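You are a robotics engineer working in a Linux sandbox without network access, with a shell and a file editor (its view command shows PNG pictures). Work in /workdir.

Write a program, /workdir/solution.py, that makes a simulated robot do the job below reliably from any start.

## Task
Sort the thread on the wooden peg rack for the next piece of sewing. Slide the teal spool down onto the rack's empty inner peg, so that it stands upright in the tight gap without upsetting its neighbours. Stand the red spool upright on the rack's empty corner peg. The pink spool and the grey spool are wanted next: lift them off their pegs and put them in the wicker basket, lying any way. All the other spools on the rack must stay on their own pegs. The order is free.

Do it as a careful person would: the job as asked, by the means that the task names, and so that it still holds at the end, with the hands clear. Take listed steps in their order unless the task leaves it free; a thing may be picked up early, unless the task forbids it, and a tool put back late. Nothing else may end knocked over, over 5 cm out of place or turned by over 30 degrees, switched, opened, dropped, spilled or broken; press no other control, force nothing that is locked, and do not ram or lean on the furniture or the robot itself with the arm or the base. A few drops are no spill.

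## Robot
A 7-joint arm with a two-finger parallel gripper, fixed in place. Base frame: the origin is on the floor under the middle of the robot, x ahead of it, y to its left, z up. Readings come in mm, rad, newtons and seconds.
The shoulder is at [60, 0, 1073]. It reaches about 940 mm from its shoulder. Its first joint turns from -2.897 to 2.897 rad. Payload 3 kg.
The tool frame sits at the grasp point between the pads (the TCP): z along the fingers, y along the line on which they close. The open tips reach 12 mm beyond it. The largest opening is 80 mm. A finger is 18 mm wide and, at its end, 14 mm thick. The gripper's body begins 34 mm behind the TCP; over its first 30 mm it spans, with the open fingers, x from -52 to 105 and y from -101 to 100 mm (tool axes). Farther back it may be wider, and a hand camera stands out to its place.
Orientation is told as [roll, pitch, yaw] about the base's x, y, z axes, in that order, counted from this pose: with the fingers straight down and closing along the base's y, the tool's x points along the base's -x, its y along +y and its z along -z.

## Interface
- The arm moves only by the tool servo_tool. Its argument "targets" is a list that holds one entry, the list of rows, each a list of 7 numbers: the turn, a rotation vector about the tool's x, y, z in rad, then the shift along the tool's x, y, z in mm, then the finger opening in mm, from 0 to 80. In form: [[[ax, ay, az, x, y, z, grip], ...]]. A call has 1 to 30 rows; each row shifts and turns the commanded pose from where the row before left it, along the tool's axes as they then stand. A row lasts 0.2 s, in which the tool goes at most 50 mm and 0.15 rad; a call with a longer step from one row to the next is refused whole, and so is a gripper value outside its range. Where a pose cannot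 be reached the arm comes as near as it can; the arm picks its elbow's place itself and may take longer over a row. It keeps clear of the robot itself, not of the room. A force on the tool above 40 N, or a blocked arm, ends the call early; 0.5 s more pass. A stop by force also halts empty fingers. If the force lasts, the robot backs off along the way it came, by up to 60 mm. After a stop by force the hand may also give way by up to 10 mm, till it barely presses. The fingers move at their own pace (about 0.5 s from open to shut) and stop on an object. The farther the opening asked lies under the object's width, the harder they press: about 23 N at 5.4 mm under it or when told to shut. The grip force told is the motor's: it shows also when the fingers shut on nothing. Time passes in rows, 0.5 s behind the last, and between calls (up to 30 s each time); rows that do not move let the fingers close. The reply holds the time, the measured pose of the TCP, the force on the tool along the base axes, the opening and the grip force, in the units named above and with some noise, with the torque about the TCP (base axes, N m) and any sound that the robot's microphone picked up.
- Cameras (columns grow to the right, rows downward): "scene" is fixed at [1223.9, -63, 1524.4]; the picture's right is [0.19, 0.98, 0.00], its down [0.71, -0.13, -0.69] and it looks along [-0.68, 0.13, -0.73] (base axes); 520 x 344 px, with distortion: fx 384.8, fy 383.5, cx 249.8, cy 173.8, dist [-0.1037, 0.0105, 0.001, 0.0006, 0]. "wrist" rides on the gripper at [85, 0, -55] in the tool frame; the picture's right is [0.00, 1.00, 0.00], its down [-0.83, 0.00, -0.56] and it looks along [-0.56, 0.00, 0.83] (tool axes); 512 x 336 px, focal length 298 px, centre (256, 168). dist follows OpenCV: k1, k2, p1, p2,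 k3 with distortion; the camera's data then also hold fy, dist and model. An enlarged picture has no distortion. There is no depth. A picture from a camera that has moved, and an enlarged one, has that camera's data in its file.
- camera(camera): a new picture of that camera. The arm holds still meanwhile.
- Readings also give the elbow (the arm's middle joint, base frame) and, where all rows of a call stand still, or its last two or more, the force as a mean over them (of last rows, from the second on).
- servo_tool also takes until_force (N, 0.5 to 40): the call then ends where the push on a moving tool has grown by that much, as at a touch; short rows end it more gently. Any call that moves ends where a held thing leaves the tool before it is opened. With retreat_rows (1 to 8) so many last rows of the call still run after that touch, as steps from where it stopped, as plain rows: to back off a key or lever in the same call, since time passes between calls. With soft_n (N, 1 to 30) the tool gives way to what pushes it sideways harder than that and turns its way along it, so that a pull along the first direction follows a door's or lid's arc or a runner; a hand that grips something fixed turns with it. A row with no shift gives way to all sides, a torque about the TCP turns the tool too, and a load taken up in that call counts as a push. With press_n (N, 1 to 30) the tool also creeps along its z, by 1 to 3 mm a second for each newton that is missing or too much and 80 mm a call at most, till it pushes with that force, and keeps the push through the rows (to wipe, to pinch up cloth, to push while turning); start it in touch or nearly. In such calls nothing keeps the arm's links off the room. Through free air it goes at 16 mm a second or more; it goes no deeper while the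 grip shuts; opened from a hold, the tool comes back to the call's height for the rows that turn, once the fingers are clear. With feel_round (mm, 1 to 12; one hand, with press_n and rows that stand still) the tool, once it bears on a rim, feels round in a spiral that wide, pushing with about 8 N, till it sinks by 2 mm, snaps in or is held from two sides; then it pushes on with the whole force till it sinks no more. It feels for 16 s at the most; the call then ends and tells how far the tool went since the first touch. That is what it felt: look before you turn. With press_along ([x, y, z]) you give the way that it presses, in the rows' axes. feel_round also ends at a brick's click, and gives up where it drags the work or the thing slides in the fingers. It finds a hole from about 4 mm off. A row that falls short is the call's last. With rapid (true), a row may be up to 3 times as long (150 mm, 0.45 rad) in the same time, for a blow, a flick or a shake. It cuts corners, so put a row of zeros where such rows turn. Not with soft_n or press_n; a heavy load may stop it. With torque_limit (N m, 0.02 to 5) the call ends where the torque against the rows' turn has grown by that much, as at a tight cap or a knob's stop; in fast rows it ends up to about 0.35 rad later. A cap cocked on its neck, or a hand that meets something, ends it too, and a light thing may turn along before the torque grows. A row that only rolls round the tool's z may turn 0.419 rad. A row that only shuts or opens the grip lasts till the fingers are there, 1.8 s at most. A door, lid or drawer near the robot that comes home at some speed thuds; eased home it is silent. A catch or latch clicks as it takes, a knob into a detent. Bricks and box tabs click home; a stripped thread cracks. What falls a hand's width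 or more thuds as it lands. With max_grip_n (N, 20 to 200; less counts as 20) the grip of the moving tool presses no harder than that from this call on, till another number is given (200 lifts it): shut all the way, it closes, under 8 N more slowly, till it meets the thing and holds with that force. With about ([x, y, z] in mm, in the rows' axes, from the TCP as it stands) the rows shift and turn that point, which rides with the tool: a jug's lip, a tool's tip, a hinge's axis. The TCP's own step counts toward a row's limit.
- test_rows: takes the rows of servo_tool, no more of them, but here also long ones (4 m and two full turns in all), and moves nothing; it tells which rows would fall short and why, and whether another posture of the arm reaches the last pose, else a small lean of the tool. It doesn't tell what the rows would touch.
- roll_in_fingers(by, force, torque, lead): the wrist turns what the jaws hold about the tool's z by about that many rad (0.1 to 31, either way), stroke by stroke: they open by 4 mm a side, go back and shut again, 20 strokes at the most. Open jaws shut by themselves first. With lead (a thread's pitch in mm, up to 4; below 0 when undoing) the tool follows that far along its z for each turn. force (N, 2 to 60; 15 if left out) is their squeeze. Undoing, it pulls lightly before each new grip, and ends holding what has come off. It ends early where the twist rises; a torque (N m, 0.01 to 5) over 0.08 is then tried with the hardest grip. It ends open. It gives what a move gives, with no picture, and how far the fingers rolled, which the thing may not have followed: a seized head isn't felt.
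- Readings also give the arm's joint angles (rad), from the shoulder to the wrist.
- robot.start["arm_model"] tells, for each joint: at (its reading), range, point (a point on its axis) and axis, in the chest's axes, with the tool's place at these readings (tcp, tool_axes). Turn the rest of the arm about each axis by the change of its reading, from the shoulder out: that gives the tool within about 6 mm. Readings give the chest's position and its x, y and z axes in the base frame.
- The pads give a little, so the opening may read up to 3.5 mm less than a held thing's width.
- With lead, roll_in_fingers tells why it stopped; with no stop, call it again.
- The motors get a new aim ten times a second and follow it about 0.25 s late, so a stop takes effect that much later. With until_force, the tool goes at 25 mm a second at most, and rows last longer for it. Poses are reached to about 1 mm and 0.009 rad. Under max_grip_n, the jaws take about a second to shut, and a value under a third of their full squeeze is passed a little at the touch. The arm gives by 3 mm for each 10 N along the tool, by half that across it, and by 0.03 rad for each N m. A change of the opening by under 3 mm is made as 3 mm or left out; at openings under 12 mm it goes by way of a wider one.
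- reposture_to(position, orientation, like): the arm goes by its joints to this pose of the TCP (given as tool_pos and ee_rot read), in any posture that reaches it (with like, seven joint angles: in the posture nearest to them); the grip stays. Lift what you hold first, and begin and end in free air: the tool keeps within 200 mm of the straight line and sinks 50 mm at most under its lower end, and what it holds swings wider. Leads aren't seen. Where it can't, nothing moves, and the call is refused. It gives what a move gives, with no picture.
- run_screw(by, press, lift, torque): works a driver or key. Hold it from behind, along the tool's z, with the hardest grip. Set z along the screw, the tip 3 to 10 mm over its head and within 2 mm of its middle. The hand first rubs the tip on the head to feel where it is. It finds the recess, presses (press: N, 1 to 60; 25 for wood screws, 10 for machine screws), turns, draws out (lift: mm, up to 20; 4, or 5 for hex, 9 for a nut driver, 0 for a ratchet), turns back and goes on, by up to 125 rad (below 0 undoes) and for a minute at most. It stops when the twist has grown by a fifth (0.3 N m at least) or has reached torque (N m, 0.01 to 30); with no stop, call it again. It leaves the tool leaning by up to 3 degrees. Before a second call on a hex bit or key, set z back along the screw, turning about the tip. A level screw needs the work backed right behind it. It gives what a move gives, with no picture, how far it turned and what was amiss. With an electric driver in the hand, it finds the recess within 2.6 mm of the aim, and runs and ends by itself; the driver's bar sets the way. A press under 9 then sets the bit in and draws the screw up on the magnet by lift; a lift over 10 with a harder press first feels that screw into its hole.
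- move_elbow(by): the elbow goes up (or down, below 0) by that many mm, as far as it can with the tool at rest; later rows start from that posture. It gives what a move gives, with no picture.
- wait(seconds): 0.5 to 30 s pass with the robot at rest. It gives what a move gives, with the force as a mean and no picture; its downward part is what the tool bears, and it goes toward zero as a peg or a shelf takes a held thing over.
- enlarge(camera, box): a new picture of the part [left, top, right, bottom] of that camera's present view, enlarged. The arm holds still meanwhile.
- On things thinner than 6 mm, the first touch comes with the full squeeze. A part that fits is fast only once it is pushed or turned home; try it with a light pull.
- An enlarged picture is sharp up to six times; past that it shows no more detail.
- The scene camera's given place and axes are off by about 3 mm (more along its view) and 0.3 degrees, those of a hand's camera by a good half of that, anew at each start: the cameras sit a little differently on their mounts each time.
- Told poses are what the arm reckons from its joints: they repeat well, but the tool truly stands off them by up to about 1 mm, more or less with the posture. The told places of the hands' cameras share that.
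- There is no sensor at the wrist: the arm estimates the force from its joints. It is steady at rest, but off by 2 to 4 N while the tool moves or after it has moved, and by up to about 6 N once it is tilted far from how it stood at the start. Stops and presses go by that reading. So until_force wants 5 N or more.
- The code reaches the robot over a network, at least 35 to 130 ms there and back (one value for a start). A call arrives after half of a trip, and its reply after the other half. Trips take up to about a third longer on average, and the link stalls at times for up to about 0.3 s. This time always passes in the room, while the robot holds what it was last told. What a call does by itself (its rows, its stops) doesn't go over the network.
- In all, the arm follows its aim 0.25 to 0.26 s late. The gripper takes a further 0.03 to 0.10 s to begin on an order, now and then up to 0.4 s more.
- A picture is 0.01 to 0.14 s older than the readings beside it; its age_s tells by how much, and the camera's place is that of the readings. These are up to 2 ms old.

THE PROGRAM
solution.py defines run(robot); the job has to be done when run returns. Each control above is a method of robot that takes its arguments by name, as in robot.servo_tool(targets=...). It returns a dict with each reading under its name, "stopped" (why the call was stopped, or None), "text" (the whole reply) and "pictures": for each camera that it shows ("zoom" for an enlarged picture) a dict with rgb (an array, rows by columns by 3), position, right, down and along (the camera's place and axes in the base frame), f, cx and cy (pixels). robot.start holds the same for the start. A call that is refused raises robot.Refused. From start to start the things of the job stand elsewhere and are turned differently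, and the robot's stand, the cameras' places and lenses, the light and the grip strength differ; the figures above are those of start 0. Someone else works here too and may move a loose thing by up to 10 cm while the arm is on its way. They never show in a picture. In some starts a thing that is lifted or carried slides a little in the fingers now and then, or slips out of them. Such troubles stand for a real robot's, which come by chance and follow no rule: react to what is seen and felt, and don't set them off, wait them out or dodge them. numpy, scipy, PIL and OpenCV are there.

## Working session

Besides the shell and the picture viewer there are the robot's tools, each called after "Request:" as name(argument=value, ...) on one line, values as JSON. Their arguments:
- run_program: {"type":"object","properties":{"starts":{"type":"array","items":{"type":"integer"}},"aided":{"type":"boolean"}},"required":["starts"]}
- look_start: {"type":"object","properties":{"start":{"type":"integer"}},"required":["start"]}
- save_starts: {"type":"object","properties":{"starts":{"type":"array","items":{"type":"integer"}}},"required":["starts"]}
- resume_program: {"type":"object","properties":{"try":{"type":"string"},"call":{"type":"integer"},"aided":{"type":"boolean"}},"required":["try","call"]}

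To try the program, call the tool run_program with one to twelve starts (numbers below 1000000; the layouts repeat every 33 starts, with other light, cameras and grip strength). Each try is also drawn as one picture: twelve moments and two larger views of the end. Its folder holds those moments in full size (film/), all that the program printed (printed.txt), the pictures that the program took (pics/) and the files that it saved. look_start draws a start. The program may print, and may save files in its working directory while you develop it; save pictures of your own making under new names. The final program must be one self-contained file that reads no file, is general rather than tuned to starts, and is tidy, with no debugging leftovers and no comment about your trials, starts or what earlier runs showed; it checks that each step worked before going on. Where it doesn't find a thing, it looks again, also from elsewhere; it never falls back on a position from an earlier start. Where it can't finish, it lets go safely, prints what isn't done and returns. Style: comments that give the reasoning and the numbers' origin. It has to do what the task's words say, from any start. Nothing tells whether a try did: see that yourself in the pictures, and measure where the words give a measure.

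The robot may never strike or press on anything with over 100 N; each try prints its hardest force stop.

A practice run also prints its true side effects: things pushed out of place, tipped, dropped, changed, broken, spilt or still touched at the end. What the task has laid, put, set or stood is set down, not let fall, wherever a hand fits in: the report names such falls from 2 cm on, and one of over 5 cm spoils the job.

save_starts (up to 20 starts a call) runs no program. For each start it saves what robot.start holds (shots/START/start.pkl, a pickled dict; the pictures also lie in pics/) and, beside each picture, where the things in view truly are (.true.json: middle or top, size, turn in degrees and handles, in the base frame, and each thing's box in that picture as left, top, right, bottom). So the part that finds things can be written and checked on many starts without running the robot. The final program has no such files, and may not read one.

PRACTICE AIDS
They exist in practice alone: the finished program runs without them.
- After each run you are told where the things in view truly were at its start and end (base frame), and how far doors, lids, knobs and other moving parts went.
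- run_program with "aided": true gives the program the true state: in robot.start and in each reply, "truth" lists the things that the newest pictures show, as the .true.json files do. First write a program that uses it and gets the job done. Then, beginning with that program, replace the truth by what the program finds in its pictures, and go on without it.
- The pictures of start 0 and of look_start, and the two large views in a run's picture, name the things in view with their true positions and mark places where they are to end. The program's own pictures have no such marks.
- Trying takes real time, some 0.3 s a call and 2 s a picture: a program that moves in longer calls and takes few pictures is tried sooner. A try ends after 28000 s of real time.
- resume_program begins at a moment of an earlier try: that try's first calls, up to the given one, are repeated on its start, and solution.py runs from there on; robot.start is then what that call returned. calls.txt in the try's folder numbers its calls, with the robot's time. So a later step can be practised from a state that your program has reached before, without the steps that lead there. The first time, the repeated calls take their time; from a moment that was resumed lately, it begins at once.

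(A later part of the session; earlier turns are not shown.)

```bash
cd /workdir; cat src/f_plan.py
```

```text
# ------------------------------------------------------------------------------------------------
# Planning. A held spool is told in the tool's frame.
# ------------------------------------------------------------------------------------------------
GRIP_DEPTH = 5.0        # the TCP under a spool's top: deeper, and the camera would lose that end
TIGHT_GAP = 8.0         # opened by so much, a finger is 4 mm from the spool and from the rack's other row
LEAST_ROOM = 1.0        # about the error in the places of the hand and the things
HEADROOM = 20.0         # under a carried spool: the 17 mm that the pads overlap it, and a margin
HEADINGS = np.radians(np.arange(0, 360, 10))
BACKWARD = np.array([0.0, 0.0, -1.0])       # from the fingertips to the hand, in the tool's frame


def in_hand(spool, position, axes):
    return Spool(np.einsum("...i,...ij", spool.centre - position, axes), spool.axis @ axes)


def held_width(held):
    return np.ptp(spool_points(held)[:, 1])


def upright_lean(held):
    return np.arctan2(held.axis[..., 0], -held.axis[..., 2])


def pose_grid(places, headings, leans):
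    return make_pose(np.reshape(places, (-1, 1, 1, 3)), np.c_[headings], leans).reshape(-1, 5)


def ranked(options, rating, most=10):
    order = np.argsort(-rating)[:most]
    return options[order[np.isfinite(rating[order])]]


def rate(world, name, poses, opening, now):
    """Rates poses by the room round the arm, up to 20 mm, and by its ease. Unfit ones get -inf."""
    points, reach = arm_points(poses, opening), ease(poses)
    room = world.clearance(points, name)
    off_clutter = beyond(world.clutter(name)(points), points[..., 2] - CLUTTER_TOP).min(-1)
    rating = (np.minimum(room, 20) - 5 * np.maximum(3 - room, 0) + 0.4 * np.clip(off_clutter, -20, 20)
              + 0.2 * np.minimum(reach, 20) - np.maximum(12 - reach, 0)
              - 0.5 * np.abs(wrist_roll(poses) - wrist_roll(now)))
    return np.where((room > LEAST_ROOM) & (reach > 0), rating, -np.inf)


def viewpoint(target, height, heading, lean=0.0):
    """The pose that has the target in the wrist picture's middle, with the camera so high above it."""
    axes = tool_axes(make_pose(target, heading, lean))
    sight = axes @ CAMERA_SIGHT
    return make_pose(target + sight * height / sight[..., 2:] - axes @ CAMERA, heading, lean)


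def sight_line(target, camera):
    """Points from just off a spool at the target toward the camera, up to above the basket's rim."""
    return target + unit(camera - target) * np.c_[np.arange(35, 140, 8)]


def plan_views(world, target, height, heading, lean):
    """Viewpoints that are free and in reach; first those that see the target, near the wanted one."""
    turn, rise, tip = np.array(list(itertools.product(HEADINGS, (0, 40, 100), (0, 0.25)))).T
    poses = viewpoint(target, (height + rise)[:, None], heading + turn, lean + tip)
    blocked = world.clearance(sight_line(target, carried(poses, CAMERA[None])), None) < 6
    free = (world.clearance(arm_points(poses, 80), None) > 25) & world.in_front(poses)
    rating = -np.abs(wrap(turn)) - rise / 150 - tip - 2 * blocked
    return ranked(poses, np.where(free & (ease(poses) > 0), rating, -np.inf))


def top_grasps(world, spool):
    """Poses and merits for taking a standing spool from above."""
    top = spool.centre + UP * (SPOOL_H / 2 - GRIP_DEPTH)
    poses = pose_grid(top, world.rack[2] + HEADINGS, np.radians(np.arange(-18, 19, 6)))
    return poses, -60 * np.abs(poses[:, 4])


def side_grasps(name, spool):
    """Poses and merits for taking a spool across its axis, near either end or in the middle.

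    The best ones lean, so that leaning the other way turns the spool by a right angle.
    """
    # In a tight place the fingers may close askew, as they turn the spool square to themselves.
    headings = azimuth(spool.axis) + np.radians(grid((0, 180), range(-40, 41, 20)).sum(1))
    poses = pose_grid(spool.centre + np.c_[[-16, 0, 16]] * spool.axis,
                      HEADINGS[::3] if is_on_end(spool) else headings, np.radians(np.arange(-45, 61, 7.5)))
    # The pads stop short of the axis, so that their tips clear what the spool lies on.
    back = unit(np.cross(spool.axis, np.cross(spool.axis, tool_axes(poses)[..., 2])))
    poses = np.vstack([poses + np.pad(short * back, ((0, 0), (0, 2))) for short in (6, 8, 11)])
    held = in_hand(spool, poses[:, :3], tool_axes(poses))
    if name in FOR_BASKET:      # either end will do as its top
        held = pointing(held, BACKWARD)
    lean, height = upright_lean(held), SPOOL_H / 2
    if spool.axis[2] < -0.7:        # upside down, it has to be laid down first
        lean, height = lean - np.copysign(np.pi / 2, lean), SPOOL_R
    # At that lean the spool has to reach the table before the camera or the housing does.
    heights = (HAND_BODY - held.centre[:, None]) @ tool_axes(make_pose(UP, 0, lean))[:, 2, :, None]
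    turns = heights.min((1, 2)) + height > 4
    extreme = np.maximum(np.abs(poses[:, 4]), turns * np.abs(lean))
    short = norm(np.cross(held.centre, held.axis))
    return poses, 40 * turns - 10 * extreme - short - 60 * np.abs(held.axis[:, 1])


def end_grasps(spool):
    """Poses and merits for taking a lying spool by its ends or, askew, by their rims.

    These hold with the mere fingertips, so they reach a spool that has rolled against something.
    """
    skews = np.radians(grid((90, 270), range(-40, 41, 10)).sum(1))
    poses = pose_grid(spool.centre, azimuth(spool.axis) + skews, np.radians(np.arange(-45, 61, 15)))
    offsets = np.array([(x, 0, -short) for x in range(-12, 13, 6) for short in (7, 13, 19)])
    poses = make_pose(carried(poses, offsets), poses[:, 3:4], poses[:, 4:]).reshape(-1, 5)
    # The pads, less 3 mm at their edges, have to cover the places where it is widest between them.
    x, y, z = np.moveaxis((spool_points(spool, 36) - poses[:, None, :3]) @ tool_axes(poses), -1, 0)
    covered = (np.abs(x) < 6) & (z < TIP - 3)
    widest = np.all([np.where(covered, side * y, 0).max(1) > (side * y).max(1) - 1 for side in (-1, 1)], 0)
    poses, askew = poses[widest], np.ptp(y[widest], axis=1) - SPOOL_H
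    return poses, -0.7 * norm(poses[:, :3] - spool.centre) - 10 * np.abs(poses[:, 4]) - askew - 10


def plan_grasps(world, name, failed, now):
    """Pairs of a pose and an opening for taking a spool, the best first, unlike those that failed."""
    spool = world.spools[name]
    if is_upright(spool):
        kinds = [(top_grasps(world, spool), 2 * SPOOL_R)]
    else:
        kinds = [(side_grasps(name, spool), 2 * SPOOL_R)]
        if abs(spool.axis[2]) < 0.2:
            kinds.append((end_grasps(spool), SPOOL_H))
    options, ratings = [], []
    for (poses, merit), width in kinds:
        for pose in failed:
            unlike = norm(wrap(poses[:, 3:] - pose[3:])) / 0.4 + norm(poses[:, :3] - pose[:3]) / 40
            merit = merit - 60 * np.exp(-unlike ** 2)
        for gap, bonus in ((26, 6), (14, 3), (TIGHT_GAP, 0), (4, -8)):
            fingers = carried(poses, np.vstack([finger_points(width + gap, side) for side in (-1, 1)]))
            fits = outside_spool(fingers, spool).min(1) > LEAST_ROOM
            ratings.append(rate(world, name, poses[fits], width + gap, now) + merit[fits] + bonus)
            options.append(np.c_[poses[fits], np.full(fits.sum(), width + gap)])
    return [(row[:5], row[5]) for row in ranked(np.vstack(options), np.concatenate(ratings), 30)]


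def settings(world, name, held, spots, headings, leans, now):
    """Poses at which a held spool rests on these spots; the spool at each, and their ratings."""
    poses = pose_grid(at_height(spots, 0), headings, leans)
    centres, axes = tool_axes(poses) @ held.centre, tool_axes(poses) @ held.axis
    poses[:, :2] -= centres[:, :2]
    poses[:, 2] = world.support(spots[0]) - carried(poses, spool_points(held))[..., 2].min(1)
    rating = rate(world, name, poses, held_width(held) + TIGHT_GAP, now)
    return poses, Spool(poses[:, :3] + centres, axes), rating


def plan_on_peg(peg, world, name, held, now):
    poses, _, rating = settings(world, name, held, [world.peg(peg)], world.rack[2] + HEADINGS,
                                upright_lean(held), now)
    # With the camera over the rack, the neighbours that show where the peg is are in view.
    return ranked(poses, rating - 0.03 * norm(carried(poses, CAMERA[None])[:, 0, :2] - world.rack[:2]))


def plan_in_basket(world, name, held, now):
    """Poses for standing a spool in the basket, well away from the spools that are in it.

    The hand only fits in lengthwise, and not deep enough to lay a spool down.
    """
    spots = to_base(world.basket, grid(range(-50, 51, 10), range(-56, 57, 8)))
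    headings = world.basket[2] + np.radians([-100, -90, -80, 80, 90, 100])
    poses, spool, rating = settings(world, name, held, spots, headings, upright_lean(held), now)
    space = np.min([norm(spool.centre - other.centre) for other in world.others(name)], axis=0)
    return ranked(poses, np.where(space > 2 * SPOOL_R + 8, rating + 0.6 * np.minimum(space, 90), -np.inf))


def plan_on_table(world, name, held, now):
    """Poses for putting a spool down on a bare stretch of table close by, upright if possible."""
    clutter = world.clutter(name)

    def merit(spots):
        far = np.maximum(norm(spots - SHOULDER[:2]) - 680, 0)      # where the next grasp would be hard
        return -30 * world.exposure(spots, name, clutter) - 0.04 * norm(spots - now[:2]) - 0.2 * far

    spots = world.cells[::5, ::5][world.bare[::5, ::5]]
    spots = spots[world.in_front(spots)]
    gaps = np.min([gap for gap, _ in world.prisms(spots, name)], axis=0)
    spots = ranked(spots, np.where(np.minimum(gaps, clutter(spots)) > 36, merit(spots), -np.inf), 30)
    if len(spots) == 0:
        return []
    leans = np.r_[wrap(upright_lean(held) + np.arange(4) * np.pi / 2), 0]
    rise = np.abs(tool_axes(make_pose(UP, 0, leans)) @ held.axis)[:, 2]
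    leans = leans[((rise < 0.1) | (rise > 0.99)) & (np.abs(leans) < np.radians(70))]    # level or on end
    poses, spool, rating = settings(world, name, held, spots, HEADINGS[::2], leans, now)
    # A spool that is laid down needs room for the leaning hand that is to stand it up afterwards.
    lying = np.isfinite(rating) & (np.abs(spool.axis[:, 2]) < 0.5)
    tops, azimuths = (spool.centre + 16 * spool.axis + 7 * UP)[lying], azimuth(spool.axis[lying])
    later = [rate(world, name, make_pose(tops, azimuths + turn, lean), 2 * SPOOL_R + TIGHT_GAP, now)
             for turn, lean in np.radians([(0, -30), (180, 45)])]
    rating[lying] += np.max(later, axis=0, initial=-40)
    return ranked(poses, rating + merit(spool.centre[:, :2]) + 80 * spool.axis[:, 2], 30)


def plan_carry(world, name, held, start, goal):
    """Poses that take a held spool round other things where that is short, and else over them."""
    clutter = world.clutter(name)
    straight = np.linspace(start, between(start, goal, 50)[-1], 4)

    def lines(bends, count):
        corners = straight + np.pad(bends.reshape(-1, 2, 2), ((0, 0), (1, 1), (0, 3)))
        legs = np.linspace(corners[:, :-1], corners[:, 1:], count, endpoint=False, axis=2)
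        return np.concatenate([legs.reshape(len(corners), -1, 5), corners[:, -1:]], 1)

    def score(bends):
        poses = lines(bends, 10)
        cost = 1 + 6 * world.exposure(poses, name, clutter) + np.maximum(-ease(poses), 0)
        return -np.sum((cost[:, 1:] + cost[:, :-1]) * norm(np.diff(poses[..., :2], axis=1)), 1)

    bends, _ = maximise(score, np.zeros(4), np.full(4, 60.0), draws=150)
    corners = lines(bends[None], 1)[0]
    poses = np.vstack([start] + [between(a, b, 8) for a, b in zip(corners, corners[1:])])
    points = np.hstack([arm_points(poses, held_width(held)), carried(poses, spool_points(held))])
    below = np.where(clutter(points) < 0, CLUTTER_TOP, TABLE_Z)
    for gap, top in world.prisms(points, name):
        below = np.where(gap < 12, np.maximum(below, top), below)
    needed = poses[:, 2] + (below + HEADROOM - points[..., 2]).max(1)
    # Slopes of 8 mm a step lead up to each height that is needed, and down from it.
    steps = np.arange(len(poses))
    poses[:, 2] = (needed - 8 * np.maximum(np.abs(steps[:, None] - steps) - 1, 0)).max(1)
    poses[-1, 2] = max(poses[-1, 2], goal[2])
    return np.vstack([between(a, b, 15) for a, b in zip([start, *poses], poses)])
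```

```bash
cd /workdir; cat src/c_fit.py src/g_eyes.py; cat dev/wrap.py | head -80
```

```text
# ------------------------------------------------------------------------------------------------
# A spool in any pose, held or fallen: fitted by its outline
# ------------------------------------------------------------------------------------------------
def unlikeness(view, name, white):
    """How far each pixel is from this thread's colour; shade and gloss account for up to about 1."""
    gap = view.log_colour(0.8) - np.log(white * THREADS[name] / 100 + 4)
    brightness = gap.mean(2)
    leeway = 0.14 + 0.3 * np.std(np.log(THREADS[name]))     # gloss pales a strong colour most
    return np.hypot(norm(gap - brightness[..., None]) / leeway, (brightness / 1.2) ** 2).astype(np.float32)


class Outline:
    """Scores spool poses in a picture, from 0 to 1, by the contrast `reach` mm across their edges."""

    def __init__(self, view, unlike, place, reach, others):
        blur = max(0.6 * reach / view.pixel_size(place), 0.7)
        colour = view.log_colour(blur)
        brightness = colour.mean(2, keepdims=True)
        # A change of hue tells of an edge better than one of brightness, which shadows make too.
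        self.colour = brightness + 4 * (colour - brightness)
        self.light = np.log(cv2.GaussianBlur(view.light, (0, 0), blur) + 4)
        self.like = cv2.GaussianBlur(np.exp(-0.5 * unlike ** 4), (0, 0), blur)
        nearer = [spool_points(other) for other in others
                  if norm(other.centre - view.position) < norm(place - view.position)]
        hidden = view.hidden | view.covered(nearer)
        self.colour[hidden] = self.light[hidden] = self.like[hidden] = np.nan
        self.view, self.reach = view, reach

    def __call__(self, centres, axes):
        centres, axes = centres[:, None], axes[:, None]
        sight = self.view.position - centres
        side = unit(np.cross(axes, sight))
        front = np.cross(side, axes)
        near = np.sign(np.sum(sight * axes, -1))        # which end faces the camera

        def sample(image, along, angle, radius):
            spokes = front * np.cos(angle)[..., None] + side * np.sin(angle)[..., None]
            points = centres + axes * np.asarray(along)[..., None] + spokes * radius
            return self.view.sample(points, image)

        def edge(outer, inner):
            """Change across an edge less the change along it, so that a mere texture scores nothing."""
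            outer, inner = sample(self.colour, *outer), sample(self.colour, *inner)
            along = np.nan_to_num(norm(np.gradient(inner, axis=1)))
            return np.tanh(2 * norm(outer - inner)) - 0.7 * np.tanh(2 * along)

        def step_up(outer, inner):
            return np.tanh(3 * (sample(self.light, *outer) - sample(self.light, *inner)))

        def average(terms):
            """What is hidden counts half, so that a fit neither seeks nor shuns it much."""
            return np.nansum(terms, 1) / np.sum(np.where(np.isnan(terms), 0.5, 1), 1)

        reach, end = self.reach, SPOOL_H / 2
        length, arc = np.linspace(-18, 18, 9), np.linspace(-1.1, 1.1, 7)
        ring = np.linspace(0, 2 * np.pi, 8, endpoint=False)
        tangent = np.arccos(THREAD_R / np.maximum(np.sum(sight * front, -1), THREAD_R))
        terms = [edge((length, angle, THREAD_R + reach), (length, angle, THREAD_R - reach))
                 for angle in (-tangent, tangent)]
        for sign, (seam, radius) in ((near, NEAR_SEAM), (-near, FAR_SEAM)):
            terms.append(step_up((sign * (seam + reach), arc, radius), (sign * (seam - reach), arc, radius)))
        back = np.pi + arc * 1.2
        terms.append(edge((near * (end + reach), back, FACE_R + reach), (near * end, back, FACE_R - reach)))
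        terms.append(step_up((near * end, ring, BORE_R + reach), (near * end, ring, max(BORE_R - reach, 0))))
        thread = sample(self.like, np.repeat(length[::2], 3), np.tile(arc[1::2], 5), THREAD_R)
        # Seen end on, the sides shrink to nothing and any round blot would do.
        aside = np.minimum(np.sum(unit(sight) * front, -1)[:, 0] / 0.4, 1)
        return average(np.concatenate(terms, 1)) * (0.25 + 0.75 * average(thread)) * aside


# (reach, spread of the centre, spread of the axis), from a rough guess down to a close picture
WIDE, ROUGH, CLOSE, FINE = (3.0, 10.0, 0.3), (2.2, 5.0, 0.15), (1.2, 2.5, 0.07), (0.5, 0.8, 0.02)


def fit_spool(views, name, white, others, spool, stages, penalty=lambda centres, axes: 0):
    """Refines a spool's pose in stages. Returns it and the score of its outline."""
    maps = [unlikeness(view, name, white) for view in views]
    for reach, shift, tilt in stages:
        outlines = [Outline(*pair, spool.centre, reach, others) for pair in zip(views, maps)]

        def poses(x):
            return spool.centre + x[..., :3], unit(spool.axis + x[..., 3:] @ across(spool.axis))

        def score(x):
            strayed = np.maximum(norm(x[:, :3]) / shift - 4, 0)
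            return (np.mean([outline(*poses(x)) for outline in outlines], 0)
                    - penalty(*poses(x)) - 0.1 * strayed)

        best, quality = maximise(score, np.zeros(5), [shift] * 3 + [tilt] * 2, rounds=10)
        spool = Spool(*poses(best))
    return spool, quality


def spot_spools(view, name, white, others, place, within):
    """What may be the named spool near a place, in any pose: (score, spool), the best first."""
    def is_wanted(point):
        # A known spool lies on the same line of sight, whatever depth was guessed for it.
        ray = point + np.c_[np.arange(-24, 25, 4)] * unit(point - view.position)
        return norm((point - place)[:2]) < within and all(
            norm(ray - other.centre).min() > SPOOL_R for other in others)

    guesses = [standing(view.on_plane(end.pixel, top), top - SPOOL_H)
               for end in find_ends(view, RACK_TOP - 7) for top in (TABLE_Z + SPOOL_H, RACK_TOP)]
    # Blobs of the thread's colour are tried standing, lying and leaning, from low down on the
    # table to high up on other spools.
    unlike = unlikeness(view, name, white)
    like = ~(view.hidden | view.covered(map(spool_points, others))) / (1 + (unlike / 0.6) ** 2)
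    size = 6 / view.pixel_size(place)
    blobs = cv2.GaussianBlur(like, (0, 0), size) - 0.9 * cv2.GaussianBlur(like, (0, 0), 2.5 * size)
    seeds = [pixel[::-1] for pixel in peaks(blobs, 0.06, int(3 * size) + 1, 60)
             if norm(view.on_plane(pixel[::-1], place[2]) - place[:2]) < within]
    azimuths = np.radians(np.arange(0, 360, 15))
    axes = np.vstack([UP, flat(azimuths[:12]), unit(flat(azimuths[::3]) + UP)])
    jitter = grid(range(-12, 13, 3), range(-12, 13, 3))
    for pixel in seeds[:12]:
        centres = np.vstack([at_height(view.on_plane(pixel, z) + jitter, z)
                             for z in TABLE_Z + np.array([12, 26, 60])])
        centres, tried = np.repeat(centres, len(axes), 0), np.tile(axes, (len(centres), 1))
        scores = Outline(view, unlike, centres[0], ROUGH[0], others)(centres, tried)
        if scores.max() > 0.2:
            guesses.append(Spool(centres[scores.argmax()], tried[scores.argmax()]))
    found = []
    fits = [fit_spool([view], name, white, others, guess, (ROUGH, CLOSE))
            for guess in guesses if is_wanted(guess.centre)]
    for spool, score in sorted(fits, key=lambda fit: -fit[1]):
        if is_wanted(spool.centre):
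            found.append((score, spool))
            others = [*others, spool]
    return found


def print_on_end(view, spool, sign):
    """How dark the finest marks on one end are, as a share of its white. None if it does not show."""
    face = spool.centre + sign * spool.axis * SPOOL_H / 2
    if unit(view.position - face) @ spool.axis * sign < 0.35:
        return None
    offsets = np.stack(np.meshgrid(*[np.arange(-11, 11, 0.15)] * 2), -1)
    plan = view.sample(face + offsets @ across(spool.axis), view.masked(view.light))
    ring = (norm(offsets) > 5.5) & (norm(offsets) < 9.5)
    if np.isnan(plan[ring]).any():
        return None
    # Closing fills in strokes of print, but leaves the edges of shadows as they are.
    plan = cv2.GaussianBlur(np.nan_to_num(plan), (0, 0), 1.0)
    filled = cv2.morphologyEx(plan, cv2.MORPH_CLOSE, np.ones((11, 11)))
    return np.percentile(1 - plan[ring] / np.maximum(filled[ring], 1), 97)
# ------------------------------------------------------------------------------------------------
# Looking about
# ------------------------------------------------------------------------------------------------
HAND_BOX = [156, 150, 356, 336]     # the part of the wrist picture that shows a held spool
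# Looks at the rack as (spot, height, heading) in its frame: from the front, and from both its ends.
RACK_LOOKS = ((0, -20), 250, -np.pi / 2), ((-55, 0), 170, np.pi), ((55, 0), 170, 0.0)
# Where to look for a spool, in the rack's frame: in front of the rack, on it, beside and behind it.
SEARCH_SPOTS = np.array([(-130, -130), (130, -130), (0, 0), (260, 0), (-260, 0), (-130, 140),
                         (130, 140), (-390, -190), (-450, 100), (300, -200), (-600, -130)], float)
# Outline scores: a spool in the clear has 0.5 to 0.7, a half hidden one about 0.35.
HINT, SURE = 0.27, 0.36
PRINTED = 0.12      # the label's print is about 0.3 darker than the end, a plain end's grain 0.04


class Eyes:
    """Moves the wrist camera about and keeps the world up to date with what it sees."""

    def __init__(self, robot, arm, world):
        self.robot, self.arm, self.world = robot, arm, world
        self.correction = np.zeros(6)
        self.white = None       # a spool's end, as the wrist camera sees it

    def look(self, box=None):
        arm = self.arm
        if box is None:
            picture = self.robot.camera(camera="wrist")["pictures"]["wrist"]
        else:
            picture = self.robot.enlarge(camera="wrist", box=box)["pictures"]["zoom"]
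        view = View(picture, self.correction)
        view.hidden = view.covered(arm.position + finger_points(arm.width, side) @ arm.axes.T
                                   for side in (-1, 1))
        if self.world.table_colour is not None and box is None:
            self.world.note_bare(view)
        return view

    def zoom(self, view, point):
        """An enlarged picture of the part of the present view around a point."""
        half = np.minimum(45 / view.pixel_size(point) * np.array([1, 0.66]), view.size / 2)
        middle = np.clip(view.project(point), half, view.size - half)
        return self.look(np.r_[middle - half, middle + half].astype(int).tolist())

    def look_at(self, target, height, heading, lean=0.0):
        """A picture from about this height and heading. None if the hand gets nowhere near."""
        for pose in plan_views(self.world, target, height, heading, lean):
            if self.arm.can_follow(self.arm.route(pose)):
                self.arm.travel(pose)
                return self.look()
        return None

    def rough_frames(self, last, spot):
        """Where a large thing may be: its last frame, then wherever `spot` finds it in wide pictures.

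        These are the scene picture, and wrist pictures from high up on an arc round the robot.
        """
        def views():
            yield View(self.robot.camera(camera="scene")["pictures"]["scene"])
            for bearing in np.radians([25, 50, 75, 100, 0, -25, -50]):
                target = at_height(SHOULDER + 650 * flat(bearing), TABLE_Z)
                self.arm.travel(viewpoint(target, 420, bearing + np.pi))
                yield self.look()

        return (frame for frame in itertools.chain([last], map(spot, views())) if frame is not None)

    # ---- the rack

    def sight_rack(self, rack, spot, height, heading):
        """A picture of the rack, the spool ends in it, and their places."""
        target = at_height(to_base(rack, spot), RACK_TOP)
        self.arm.travel(viewpoint(target, height, rack[2] + heading))
        view = self.look()
        ends = find_ends(view, RACK_TOP)
        return view, ends, view.on_plane([end.pixel for end in ends], RACK_TOP)

    def survey_rack(self):
        """Finds the rack, calibrates the wrist camera on it, and tells its spools apart."""
        for attempt, rack in enumerate(self.rough_frames(None, spot_rack)):
            sightings = []
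            for spot, height, heading in RACK_LOOKS:
                # Each further attempt looks from somewhat to one side.
                view, ends, tops = self.sight_rack(rack, spot, height, heading + 0.3 * np.sin(2 * attempt))
                rack = rack if sightings else find_rack(tops, 3)
                # Till the camera is calibrated, two views may differ by 10 mm or more.
                pairs = [] if rack is None else match_pegs(rack, tops, 18)
                if len(pairs) >= 4:
                    pairs = match_pegs(align_rack(rack, tops, pairs), tops, 6)
                if len(pairs) < 4:
                    break
                sightings.append((view, {peg: ends[i] for i, peg in pairs}))
            if len(sightings) == len(RACK_LOOKS) and self.read_rack(rack, sightings):
                return
        raise Setback("no rack with a pink and a grey spool and the two empty pegs is to be seen")

    def read_rack(self, rack, sightings):
        """Tells whether the rack is as the task describes it."""
        world, (front, front_ends) = self.world, sightings[0]
        self.correction, world.rack = calibrate(rack, sightings)
        self.white = np.median([end.white for end in front_ends.values()], axis=0)
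        spools = {peg: standing(world.peg(peg), BOARD_Z) for _, ends in sightings for peg in ends}
        colours = {}
        for peg, spool in spools.items():
            samples = np.vstack([thread_samples(view, spool, spools.values()) for view, _ in sightings])
            if len(samples):
                colours[peg] = 100 * np.median(samples, axis=0) / self.white
        names = name_spools(colours)
        world.spools = {names.get(peg, peg): spool for peg, spool in spools.items()}
        empty = world.free_pegs(None)
        if len(names) != 2 or len(empty) != 2 or len(empty & CORNER_PEGS) != 1:
            return False
        strip = at_height(to_base(world.rack, grid(range(-150, 151, 10), (-70, -90, -110))), TABLE_Z)
        world.table_colour = np.nanmedian(front.sample(strip, front.log_colour(1.0)), axis=0)
        for view, _ in sightings:
            world.note_bare(view)
        return True

    def follow_rack(self):
        """Finds the rack again, in case it has been moved."""
        taken = sorted(set(range(len(PEGS))) - self.world.free_pegs(None))
        for rough in self.rough_frames(self.world.rack, spot_rack):
            for _ in range(2):
                rack = find_rack(self.sight_rack(rough, *RACK_LOOKS[0])[2], 3, taken)
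                if rack is None:
                    break
                if norm(rack[:2] - rough[:2]) < 30:     # so all of it was in the picture
                    return self.world.move_rack(rack)
                rough = rack
        raise Setback("the rack is not to be seen")

    # ---- the basket

    def sight_basket(self):
        """The basket's frame, and the picture from above in which it was measured."""
        yaw = self.world.rack[2]
        for basket in self.rough_frames(self.world.basket, spot_basket):
            for _ in range(3):
                # From the robot's side and across the basket, so that it lies lengthwise in the
                # picture. The lean makes the camera look nearly straight down, on the rim's outline.
                heading = yaw - np.pi / 2 + wrap(2 * (basket[2] - yaw)) / 2
                self.arm.travel(viewpoint(at_height(basket, BASKET_RIM), 320, heading, np.radians(22)))
                view = self.look()
                rough = spot_basket(view)
                if rough is None:
                    break
                fitted = fit_basket(view, rough)
                if fitted is not None and norm(fitted[:2] - basket[:2]) < 50:
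                    return fitted, view
                basket = rough
        raise Setback("the basket is not to be seen")

    def survey_basket(self):
        """Finds the basket and the spools that stand in it."""
        world, top = self.world, BASKET_FLOOR + SPOOL_H
        world.basket, view = self.sight_basket()
        for number, end in enumerate(find_ends(view, top)):
            spool = standing(view.on_plane(end.pixel, top), BASKET_FLOOR)
            # Gaps in the wicker are round and dark too, but the cane is not white.
            if world.outside_basket(spool.centre) < -25 and min(end.white / self.white) > 0.5:
                world.spools["basket", number] = spool

    def follow_basket(self):
        """Finds the basket again, in case it has been moved."""
        basket, _ = self.sight_basket()
        self.world.move_basket(basket)

    def check_basket(self, name):
        """Makes sure from above the basket, by the spools in it, that it is still in its place."""
        world, view = self.world, self.look()
        view.hidden |= view.covered([spool_points(world.spools[name])])
        tops = {key: spool.centre + UP * SPOOL_H / 2 for key, spool in world.spools.items()
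                if isinstance(key, tuple)}
        due = [key for key, top in tops.items() if view.sees(top + SPOOL_R * flat(HEADINGS)).all()
               and world.clearance(sight_line(top, view.position), name) > 10]
        if due and not any(self.standing_near(view, world.spools[key]) for key in due):
            raise Setback("the basket is not where it was")

    # ---- the spools that are to be sorted

    def standing_near(self, view, spool):
        """A spool on its end within 4 mm of this one, placed exactly by its bore. None if none shows."""
        top = spool.centre[2] + SPOOL_H / 2
        end = measure_end(view, spool.centre[:2], top)
        return end and Spool(at_height(view.on_plane(end.pixel, top), spool.centre[2]),
                             UP * np.sign(spool.axis[2]))

    def settled(self, view, guess):
        """A spool that stands on the table or in the basket where it was guessed to, or None."""
        support = self.world.support(guess.centre)
        # A guess is better across the line of sight than along it.
        xy = view.on_plane(view.project(guess.centre + UP * SPOOL_H / 2), support + SPOOL_H)
        spool = Spool(standing(xy, support).centre, guess.axis)
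        if abs(guess.axis[2]) > 0.95 and norm(spool.centre - guess.centre) < 10:
            return self.standing_near(view, spool)
        return None

    def seated(self, name, view, place):
        """The spool, if it sits on a peg near this place that no other spool has."""
        world = self.world
        for peg in world.free_pegs(name):
            if norm(world.peg(peg) - place[:2]) < 60:
                spool = self.standing_near(view, standing(world.peg(peg), BOARD_Z))
                if spool and world.peg_under(spool) == peg:
                    return spool
        return None

    def with_label(self, name, spool, views):
        """Turns a spool's axis to the labelled end, which each view may or may not show."""
        if name in FOR_BASKET:      # where it may lie any way
            return pointing(spool, UP)
        evidence = 0
        for view in views:
            fitted, quality = self.fit(name, [view], spool, (CLOSE, FINE))
            for sign in (-1, 1):
                dark = print_on_end(view, fitted, sign) if quality > HINT else None
                evidence += 0 if dark is None else sign * np.clip(dark - PRINTED, -0.08, 0.16)
        return Spool(spool.centre, spool.axis * (-1 if evidence < 0 else 1))

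    def fit(self, name, views, spool, stages, *penalty):
        return fit_spool(views, name, self.white, self.world.others(name), spool, stages, *penalty)

    def guesses(self, name, view, place, within):
        """The two likeliest poses of the spool near a place in a picture."""
        found = spot_spools(view, name, self.white, self.world.others(name), place, within)
        return [spool for quality, spool in found if quality > HINT][:2]

    def inspect(self, name, expected):
        """Looks closely for the spool near where it is expected. None if it is not there."""
        view = self.look_at(expected.centre, 150, self.arm.pose[3])
        if view is None:
            return None
        spool = self.seated(name, view, expected.centre)
        if spool:
            return spool
        spool = self.settled(view, expected)
        guesses = [] if spool else self.guesses(name, view, expected.centre, 130)
        spool = spool or (guesses and self.settled(view, guesses[0]))
        if spool:
            return self.with_label(name, spool, [self.zoom(view, spool.centre)])
        # Any other pose takes more views: low ones onto both its ends, which also show the label.
        for guess in guesses:
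            views, zooms = [view], []
            for turn in (0, np.pi):
                heading = azimuth(guess.axis) + turn
                more = self.look_at(guess.centre, 120, heading, np.radians(-12))
                if more:
                    views.append(more)
                    zooms.append(self.zoom(more, guess.centre))
            spool, quality = self.fit(name, views, guess, (WIDE, ROUGH, CLOSE))
            if quality > SURE and len(views) > 1:
                return self.with_label(name, spool, zooms)
        return None

    def locate(self, name):
        """Finds a spool: where it was last known to be, and else all round the rack and the basket."""
        world = self.world
        last = world.spools.pop(name, None)
        spots = np.vstack([to_base(world.rack, SEARCH_SPOTS), world.basket[:2]])
        if last:
            spots = np.vstack([last.centre[:2], spots[np.argsort(norm(spots - last.centre[:2]))]])

        def guesses():
            if last:
                yield last
            # Looks from the side show what was hidden from the front, or seen only from above.
            for turn, spot in itertools.product(np.radians([-90, 180, 0]), at_height(spots, TABLE_Z)):
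                view = self.look_at(spot, 280, world.rack[2] + turn)
                if view:
                    yield from self.guesses(name, view, spot, 260)

        for guess in guesses():
            spool = self.inspect(name, guess)
            if spool:
                world.spools[name] = spool
                return True
        return False

    def recheck(self, name):
        """Makes sure from where the hand is that the spool is still in its place."""
        spool, view = self.world.spools[name], self.look()

        def strayed(centres, axes):
            return 0.01 * (((centres - spool.centre)[:, 2] / 2) ** 2 + (norm(axes - spool.axis) / 0.08) ** 2)

        seen = is_on_end(spool) and self.standing_near(view, spool)
        if not seen:
            seen, quality = self.fit(name, [view], spool, (CLOSE, CLOSE), strayed)
            if quality < HINT or norm(seen.centre - spool.centre) > 5:
                raise Setback(f"the {name} spool is not where it was")
        self.world.spools[name] = Spool(at_height(seen.centre, spool.centre[2]), spool.axis)

    def read_hand(self, name, held):
        """The held spool's pose in the tool's frame, from a close picture."""
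        arm, view = self.arm, self.look(HAND_BOX)
        guess = Spool(arm.position + arm.axes @ held.centre, arm.axes @ held.axis)
        along = np.clip((arm.position + arm.axes[:, 2] * TIP / 3 - guess.centre) @ guess.axis, -20, 20)
        pinched = guess.centre + along * guess.axis

        def unlikely(centres, axes):
            # One picture tells depth poorly. But the pads keep the spool in their middle and square
            # to them, so it mostly can only slide down, or swing round the place where it is pinched.
            now = in_hand(Spool(centres, axes), arm.position, arm.axes)
            sideways = norm((centres + along * axes - pinched)[:, :2])
            return (0.005 * ((now.centre[:, 1] / 2) ** 2 + (now.axis[:, 1] / 0.02) ** 2)
                    + 0.01 * np.log1p((sideways / 1.5) ** 2)
                    + 0.005 * np.log1p((norm(axes - guess.axis) / 0.04) ** 2))

        spool, quality = self.fit(name, [view], guess, (ROUGH, CLOSE, FINE), unlikely)
        return in_hand(spool, arm.position, arm.axes) if quality > HINT else held


# ======================= DEV ONLY =======================
import pickle as _pk, sys as _sys, traceback as _tb, time as _time
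np.set_printoptions(precision=1, suppress=True, linewidth=220)
_LOG, _NOTES, _JOB, _MOVES = [], [], [], []
def _f(x):
    if isinstance(x, Spool): return 'S(%s %s)' % (np.round(x.centre, 1), np.round(x.axis, 3).tolist())
    if isinstance(x, (float, np.floating)): return '%.2f' % x
    if isinstance(x, (tuple, list)): return '(' + ', '.join(map(_f, x[:4])) + ')'
    if isinstance(x, View): return 'V%s' % getattr(x, 'n', '?')
    if isinstance(x, np.ndarray): return str(np.round(x, 2).tolist()) if x.size < 8 else 'arr%s' % (x.shape,)
    if isinstance(x, (Job, Eyes, World, Arm)) or callable(x): return ''
    return str(x)[:60]
def _note(*a): _NOTES.append(' '.join(map(str, a)))
def _stack():
    f = _sys._getframe(2); out = []
    while f:
        if not f.f_code.co_name.startswith(('_', '<')) and f.f_code.co_name not in ('run',) and f.f_globals is globals(): out.append(f.f_code.co_name)
        f = f.f_back
    return '/'.join(out[::-1])
class _Rob:
    def __init__(s, r): s.r = r; s.start = r.start; s.Refused = r.Refused; s.n = 0; s.npic = 0
    def __getattr__(s, k):
        def _call(**kw):
            rep = getattr(s.r, k)(**kw); s.n += 1; st = _stack()
            if k in ('camera', 'enlarge'):
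                j = _JOB[0]; pic = list(rep['pictures'].values())[0]
                _LOG.append(dict(tag=st.split('/', 1)[-1], pic=pic, truth=rep.get('truth'), p=j.arm.position, R=j.arm.axes, grip=j.arm.width, cor=j.eyes.correction,
                    spools={n: tuple(t) for n, t in j.world.spools.items()}, rack=j.world.rack, basket=j.world.basket,
                    held=j.held and tuple(j.held), name=_CUR[0], white=j.eyes.white))
                _note('  #%d PIC %d %s' % (s.n, len(_LOG) - 1, st))
            elif k == 'test_rows':
                if 'short' in rep['text']: _note('  #%d test' % s.n, rep['text'][:150])
            else:
                _MOVES.append({q: v for q, v in rep.items() if q not in ('pictures', 'text', 'truth')})
                _note('  #%d mv' % s.n, st[-40:], rep['t'], rep['tool_pos'], 'F', rep['force'], 'g', rep['grip_width'], rep['grip_force'], (rep['stopped'] or '')[:70],
                      *[l[:110] for l in rep['text'].split('\n') if 'heard' in l or 'as far as' in l])
            return rep
        return _call
_CUR = [None]
def _trace(owner, k):
    fn = owner[k] if isinstance(owner, dict) else getattr(owner, k)
    def _w(*a, **kw):
        if k == 'sort': _CUR[0] = a[1]
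        if k == 'locate': _CUR[0] = a[1]
        t = _time.process_time()
        try: r = fn(*a, **kw)
        except Setback as e:
            _note(k, 'SETBACK', e); raise
        if k == 'print_on_end' and r is None or k == 'standing_near' and _sys._getframe(1).f_code.co_name in ('seated', 'recheck', 'settled'): return r
        _note(k, *[_f(x) for x in a if _f(x) and not isinstance(x, (list, View))][:2], '->', _f(r), '%.1fs' % (_time.process_time() - t) if _time.process_time() - t > 1.5 else '')
        return r
    if isinstance(owner, dict): owner[k] = _w
    else: setattr(owner, k, _w)
for _k in ('spot_spools', 'fit_basket', 'refit_rack', 'calibrate', 'print_on_end'): _trace(globals(), _k)
for _k in ('inspect', 'locate', 'recheck', 'read_hand', 'check_basket', 'standing_near'): _trace(Eyes, _k)
for _k in ('pick', 'lower', 'put_on_peg', 'sort', 'carry'): _trace(Job, _k)
_ns = name_spools
def name_spools(c):
    r = _ns(c); _note('colours', {k: np.round(v).astype(int).tolist() for k, v in sorted(c.items())}, r); return r
_fs = fit_spool
def fit_spool(*a, **k):
    r = _fs(*a, **k)
    if _sys._getframe(1).f_code.co_name != 'spot_spools': _note('    fit', _f(r))
    return r
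_ji = Job.__init__
def _init(s, r): _ji(s, r); _JOB[:] = [s]
Job.__init__ = _init
_run = run
def run(robot):
    try: _run(_Rob(robot))
    except Exception:
        _note(_tb.format_exc()); print(_tb.format_exc()[-700:])
    finally:
        _pk.dump(_LOG, open('log.pkl', 'wb')); _pk.dump(_MOVES, open('moves.pkl', 'wb')); open('notes.txt', 'w').write('\n'.join(_NOTES) + '\n')
        if _JOB: cv2.imwrite('bare.png', _JOB[0].world.bare.astype(np.uint8) * 255)
```

Request:
run_program(starts=[17,22,24,25], aided=true)

```text
start 17: the program ran to its end; ended at 258 s after 174 calls; force stops 0; side effects: none; picture: runs/021_start17/film.png
truly, at the start (base frame, mm): thread spool middle [655.0, 500.0, 774.0], turned 38.0 degrees; front free rack peg top [430.0, 567.0, 764.0], turned 0.0 degrees; thread spool middle [355.0, 673.0, 774.0], turned 140.0 degrees; back free rack peg top [310.0, 613.0, 764.0], turned 0.0 degrees; thread spool middle [310.0, 567.0, 788.0], turned -120.0 degrees; sewing basket middle [62.0, 523.0, 800.0], turned 175.0 degrees; thread spool middle [510.0, 567.0, 788.0], turned 80.0 degrees; thread spool middle [390.0, 567.0, 788.0], turned -40.0 degrees; thread spool middle [470.0, 567.0, 788.0], turned 40.0 degrees; thread spool middle [350.0, 567.0, 788.0], turned -80.0 degrees; thread spool middle [111.0, 507.0, 782.0], turned 85.0 degrees; thread spool middle [350.0, 613.0, 788.0], turned 40.0 degrees; thread spool middle [390.0, 613.0, 788.0], turned 80.0 degrees; thread spool middle [430.0, 613.0, 788.0], turned 120.0 degrees; thread rack middle [410.0, 590.0, 776.0], turned 0.0 degrees; thread spool middle [470.0, 613.0, 788.0], turned 160.0 degrees
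truly, at the end (base frame, mm): thread spool middle [310.0, 613.0, 788.0], turned -72.0 degrees; back free rack peg top [310.0, 613.0, 764.0], turned 0.0 degrees; thread spool middle [48.0, 476.0, 782.0], turned -74.0 degrees; sewing basket middle [62.0, 523.0, 800.0], turned 175.0 degrees; thread spool middle [95.0, 570.0, 782.0], turned -42.0 degrees; thread spool middle [111.0, 507.0, 782.0], turned 85.0 degrees; thread spool middle [43.0, 540.0, 782.0], turned 132.0 degrees; tailors chalk middle [134.0, 708.0, 753.0], turned 25.0 degrees; thread spool middle [350.0, 613.0, 788.0], turned 40.0 degrees; stubby screwdriver middle [-160.0, 688.0, 766.0], turned 172.0 degrees; bobbin middle [62.0, 831.0, 760.0], turned 155.0 degrees; speed pedal middle [280.0, 779.0, 779.0], turned to -0.0 degrees (shut 0.0, open 8.0); thread spool middle [390.0, 613.0, 788.0], turned 80.0 degrees; empty bobbin middle [24.0, 834.0, 760.0], turned 124.0 degrees; foot control middle [280.0, 775.0, 757.0], turned 0.0 degrees; empty bobbin middle [-14.0, 837.0, 760.0], turned 93.0 degrees
truly, parts that move: speed pedal turns from 0 (shut) to 8 (open) degrees: -0 at the start, -0 to -0 on the way, -0 at the end
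the grey spool slipped out of the fingers; looking again
All four spools are in their places.

start 22: the program ran to its end; ended at 235 s after 150 calls; force stops 0; side effects: none; picture: runs/021_start22/film.png
truly, at the start (base frame, mm): thread spool middle [788.0, -76.0, 774.0], turned 118.0 degrees; front free rack peg top [740.0, 132.0, 764.0], turned -45.0 degrees; thread spool middle [634.0, 25.0, 774.0], turned -106.0 degrees; back free rack peg top [688.0, 250.0, 764.0], turned -45.0 degrees; thread spool middle [655.0, 217.0, 788.0], turned -165.0 degrees; sewing basket middle [389.0, 417.0, 800.0], turned -36.0 degrees; thread spool middle [797.0, 76.0, 788.0], turned 35.0 degrees; thread spool middle [712.0, 161.0, 788.0], turned -85.0 degrees; thread spool middle [769.0, 104.0, 788.0], turned -5.0 degrees; thread spool middle [356.0, 456.0, 782.0], turned -126.0 degrees; thread spool middle [396.0, 393.0, 782.0], turned -79.0 degrees; stubby screwdriver middle [409.0, 635.0, 766.0], turned 127.0 degrees
truly, at the end (base frame, mm): thread spool middle [740.0, 131.0, 788.0], turned 68.0 degrees; front free rack peg top [741.0, 132.0, 764.0], turned -45.0 degrees; thread spool middle [688.0, 249.0, 788.0], turned -60.0 degrees; back free rack peg top [688.0, 249.0, 764.0], turned -45.0 degrees; thread spool middle [336.0, 397.0, 782.0], turned -105.0 degrees; sewing basket middle [389.0, 417.0, 800.0], turned -36.0 degrees; thread spool middle [425.0, 452.0, 782.0], turned 172.0 degrees; thread spool middle [712.0, 160.0, 788.0], turned -85.0 degrees; thread spool middle [769.0, 104.0, 788.0], turned -5.0 degrees; thread spool middle [396.0, 393.0, 782.0], turned -79.0 degrees; thread spool middle [356.0, 456.0, 782.0],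 turned -126.0 degrees; stubby screwdriver middle [409.0, 635.0, 766.0], turned 127.0 degrees; tailors chalk middle [630.0, 442.0, 753.0], turned -20.0 degrees; lint brush middle [448.0, 669.0, 753.0], turned -31.0 degrees; empty bobbin middle [617.0, 637.0, 760.0], turned 48.0 degrees; empty bobbin middle [642.0, 608.0, 760.0], turned 79.0 degrees
truly, parts that move: speed pedal turns from 0 (shut) to 8 (open) degrees: -0 at the start, -0 to -0 on the way, -0 at the end
All four spools are in their places.

start 24: the program ran to its end; ended at 231 s after 150 calls; force stops 0; side effects: none; picture: runs/021_start24/film.png
truly, at the start (base frame, mm): thread spool middle [649.0, 462.0, 774.0], turned -115.0 degrees; front free rack peg top [480.0, 567.0, 764.0], turned 0.0 degrees; thread spool middle [393.0, 502.0, 774.0], turned 31.0 degrees; back free rack peg top [360.0, 613.0, 764.0], turned 0.0 degrees; thread spool middle [360.0, 567.0, 788.0], turned -120.0 degrees; sewing basket middle [100.0, 530.0, 800.0], turned 178.0 degrees; thread spool middle [560.0, 567.0, 788.0], turned 80.0 degrees; thread spool middle [440.0, 567.0, 788.0], turned -40.0 degrees; thread spool middle [520.0, 567.0, 788.0], turned 40.0 degrees; thread spool middle [80.0, 546.0, 782.0], turned 135.0 degrees; thread spool middle [150.0, 517.0, 782.0], turned 88.0 degrees
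truly, at the end (base frame, mm): thread spool middle [480.0, 568.0, 788.0], turned 16.0 degrees; front free rack peg top [480.0, 567.0, 764.0], turned 0.0 degrees; thread spool middle [361.0, 614.0, 788.0], turned 80.0 degrees; back free rack peg top [360.0, 613.0, 764.0], turned 0.0 degrees; thread spool middle [91.0, 480.0, 782.0], turned -71.0 degrees; sewing basket middle [100.0, 530.0, 800.0], turned 178.0 degrees; thread spool middle [134.0, 579.0, 782.0], turned -52.0 degrees; thread spool middle [440.0, 567.0, 788.0], turned -40.0 degrees; thread spool middle [520.0, 567.0, 788.0], turned 40.0 degrees; thread spool middle [150.0, 517.0, 782.0], turned 88.0 degrees; thread spool middle [80.0, 546.0, 782.0], turned 135.0 degrees; tailors chalk middle [184.0, 708.0, 753.0], turned 25.0 degrees; thread spool middle [400.0, 567.0, 788.0], turned -80.0 degrees; thread spool middle [400.0, 613.0, 788.0], turned 40.0 degrees; stubby screwdriver middle [-110.0, 688.0, 766.0], turned 172.0 degrees; bobbin middle [112.0, 831.0, 760.0], turned 155.0 degrees
truly, parts that move: speed pedal turns from 0 (shut) to 8 (open) degrees: -0 at the start, -0 to -0 on the way, -0 at the end
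All four spools are in their places.

start 25: the program ran to its end; ended at 359 s after 228 calls; force stops 0; side effects: none; picture: runs/021_start25/film.png
truly, at the start (base frame, mm): thread spool middle [572.0, 390.0, 774.0], turned -36.0 degrees; front free rack peg top [480.0, 517.0, 764.0], turned 0.0 degrees; thread spool middle [300.0, 616.0, 774.0], turned 23.0 degrees; back free rack peg top [360.0, 563.0, 764.0], turned 0.0 degrees; thread spool middle [360.0, 517.0, 788.0], turned -120.0 degrees; sewing basket middle [70.0, 480.0, 800.0], turned 0.0 degrees; thread spool middle [560.0, 517.0, 788.0], turned 80.0 degrees; thread spool middle [440.0, 517.0, 788.0], turned -40.0 degrees; thread spool middle [520.0, 517.0, 788.0], turned 40.0 degrees; thread spool middle [400.0, 517.0, 788.0], turned -80.0 degrees
truly, at the end (base frame, mm): thread spool middle [479.0, 516.0, 788.0], turned -62.0 degrees; front free rack peg top [480.0, 517.0, 764.0], turned 0.0 degrees; thread spool middle [360.0, 563.0, 788.0], turned -8.0 degrees; back free rack peg top [360.0, 563.0, 764.0], turned 0.0 degrees; thread spool middle [72.0, 532.0, 782.0], turned -152.0 degrees; sewing basket middle [70.0, 480.0, 800.0], turned 0.0 degrees; thread spool middle [42.0, 435.0, 782.0], turned 22.0 degrees; thread spool middle [440.0, 517.0, 788.0], turned -40.0 degrees; thread spool middle [520.0, 517.0, 788.0], turned 40.0 degrees; thread spool middle [20.0, 492.0, 782.0], turned -90.0 degrees; thread spool middle [90.0, 465.0, 782.0], turned -43.0 degrees; stubby screwdriver middle [-110.0, 638.0, 766.0], turned 172.0 degrees; tailors chalk middle [184.0, 658.0, 753.0], turned 25.0 degrees; lint brush middle [-106.0, 690.0, 753.0], turned 14.0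 degrees; empty bobbin middle [74.0, 784.0, 760.0], turned 124.0 degrees; empty bobbin middle [36.0, 787.0, 760.0], turned 93.0 degrees
truly, parts that move: speed pedal turns from 0 (shut) to 8 (open) degrees: -0 at the start, -0 to -0 on the way, -0 at the end; length dial turns from 0 (shut) to 220 (open) degrees: 110 at the start, 110 to 110 on the way, 110 at the end
the pink spool slipped out of the fingers; looking again
the pink spool slipped out of the fingers; looking again
All four spools are in their places.
```

```bash
cd /workdir; python3 dev/summ.py runs/021*; grep -n "SETBACK\|^pick\|^locate\|^lower" runs/021_start17/notes.txt | cut -c1-170
```

```text
021_start17 F3 | teal ins | red ins | pink low | grey !slipped out of the fin | grey low
021_start22 F3 | teal ins | red ins | pink low | grey low
021_start24 F2 | teal ins | red ins | pink low | grey low
021_start25 F4 | teal ins | red ins | pink !slipped out of the fin | pink low | pink low | pink !slipped out of the fin | grey low
29:locate red -> True 3.7s
42:locate teal -> True 2.3s
52:pick teal -> None 
75:locate teal -> True 
83:locate red -> True 
93:pick red -> None 
114:locate red -> True 
119:locate pink -> True 
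129:pick pink -> None 
139:lower pink -> None 
149:locate pink -> True 
154:locate grey -> True 
164:pick grey -> None 
166:carry SETBACK the grey spool slipped out of the fingers
180:locate grey -> True 
190:pick grey -> None 
200:lower grey -> None 
211:locate grey -> True 
216:locate teal -> True 
221:locate red -> True 
227:locate pink -> True 
233:locate grey -> True 
```

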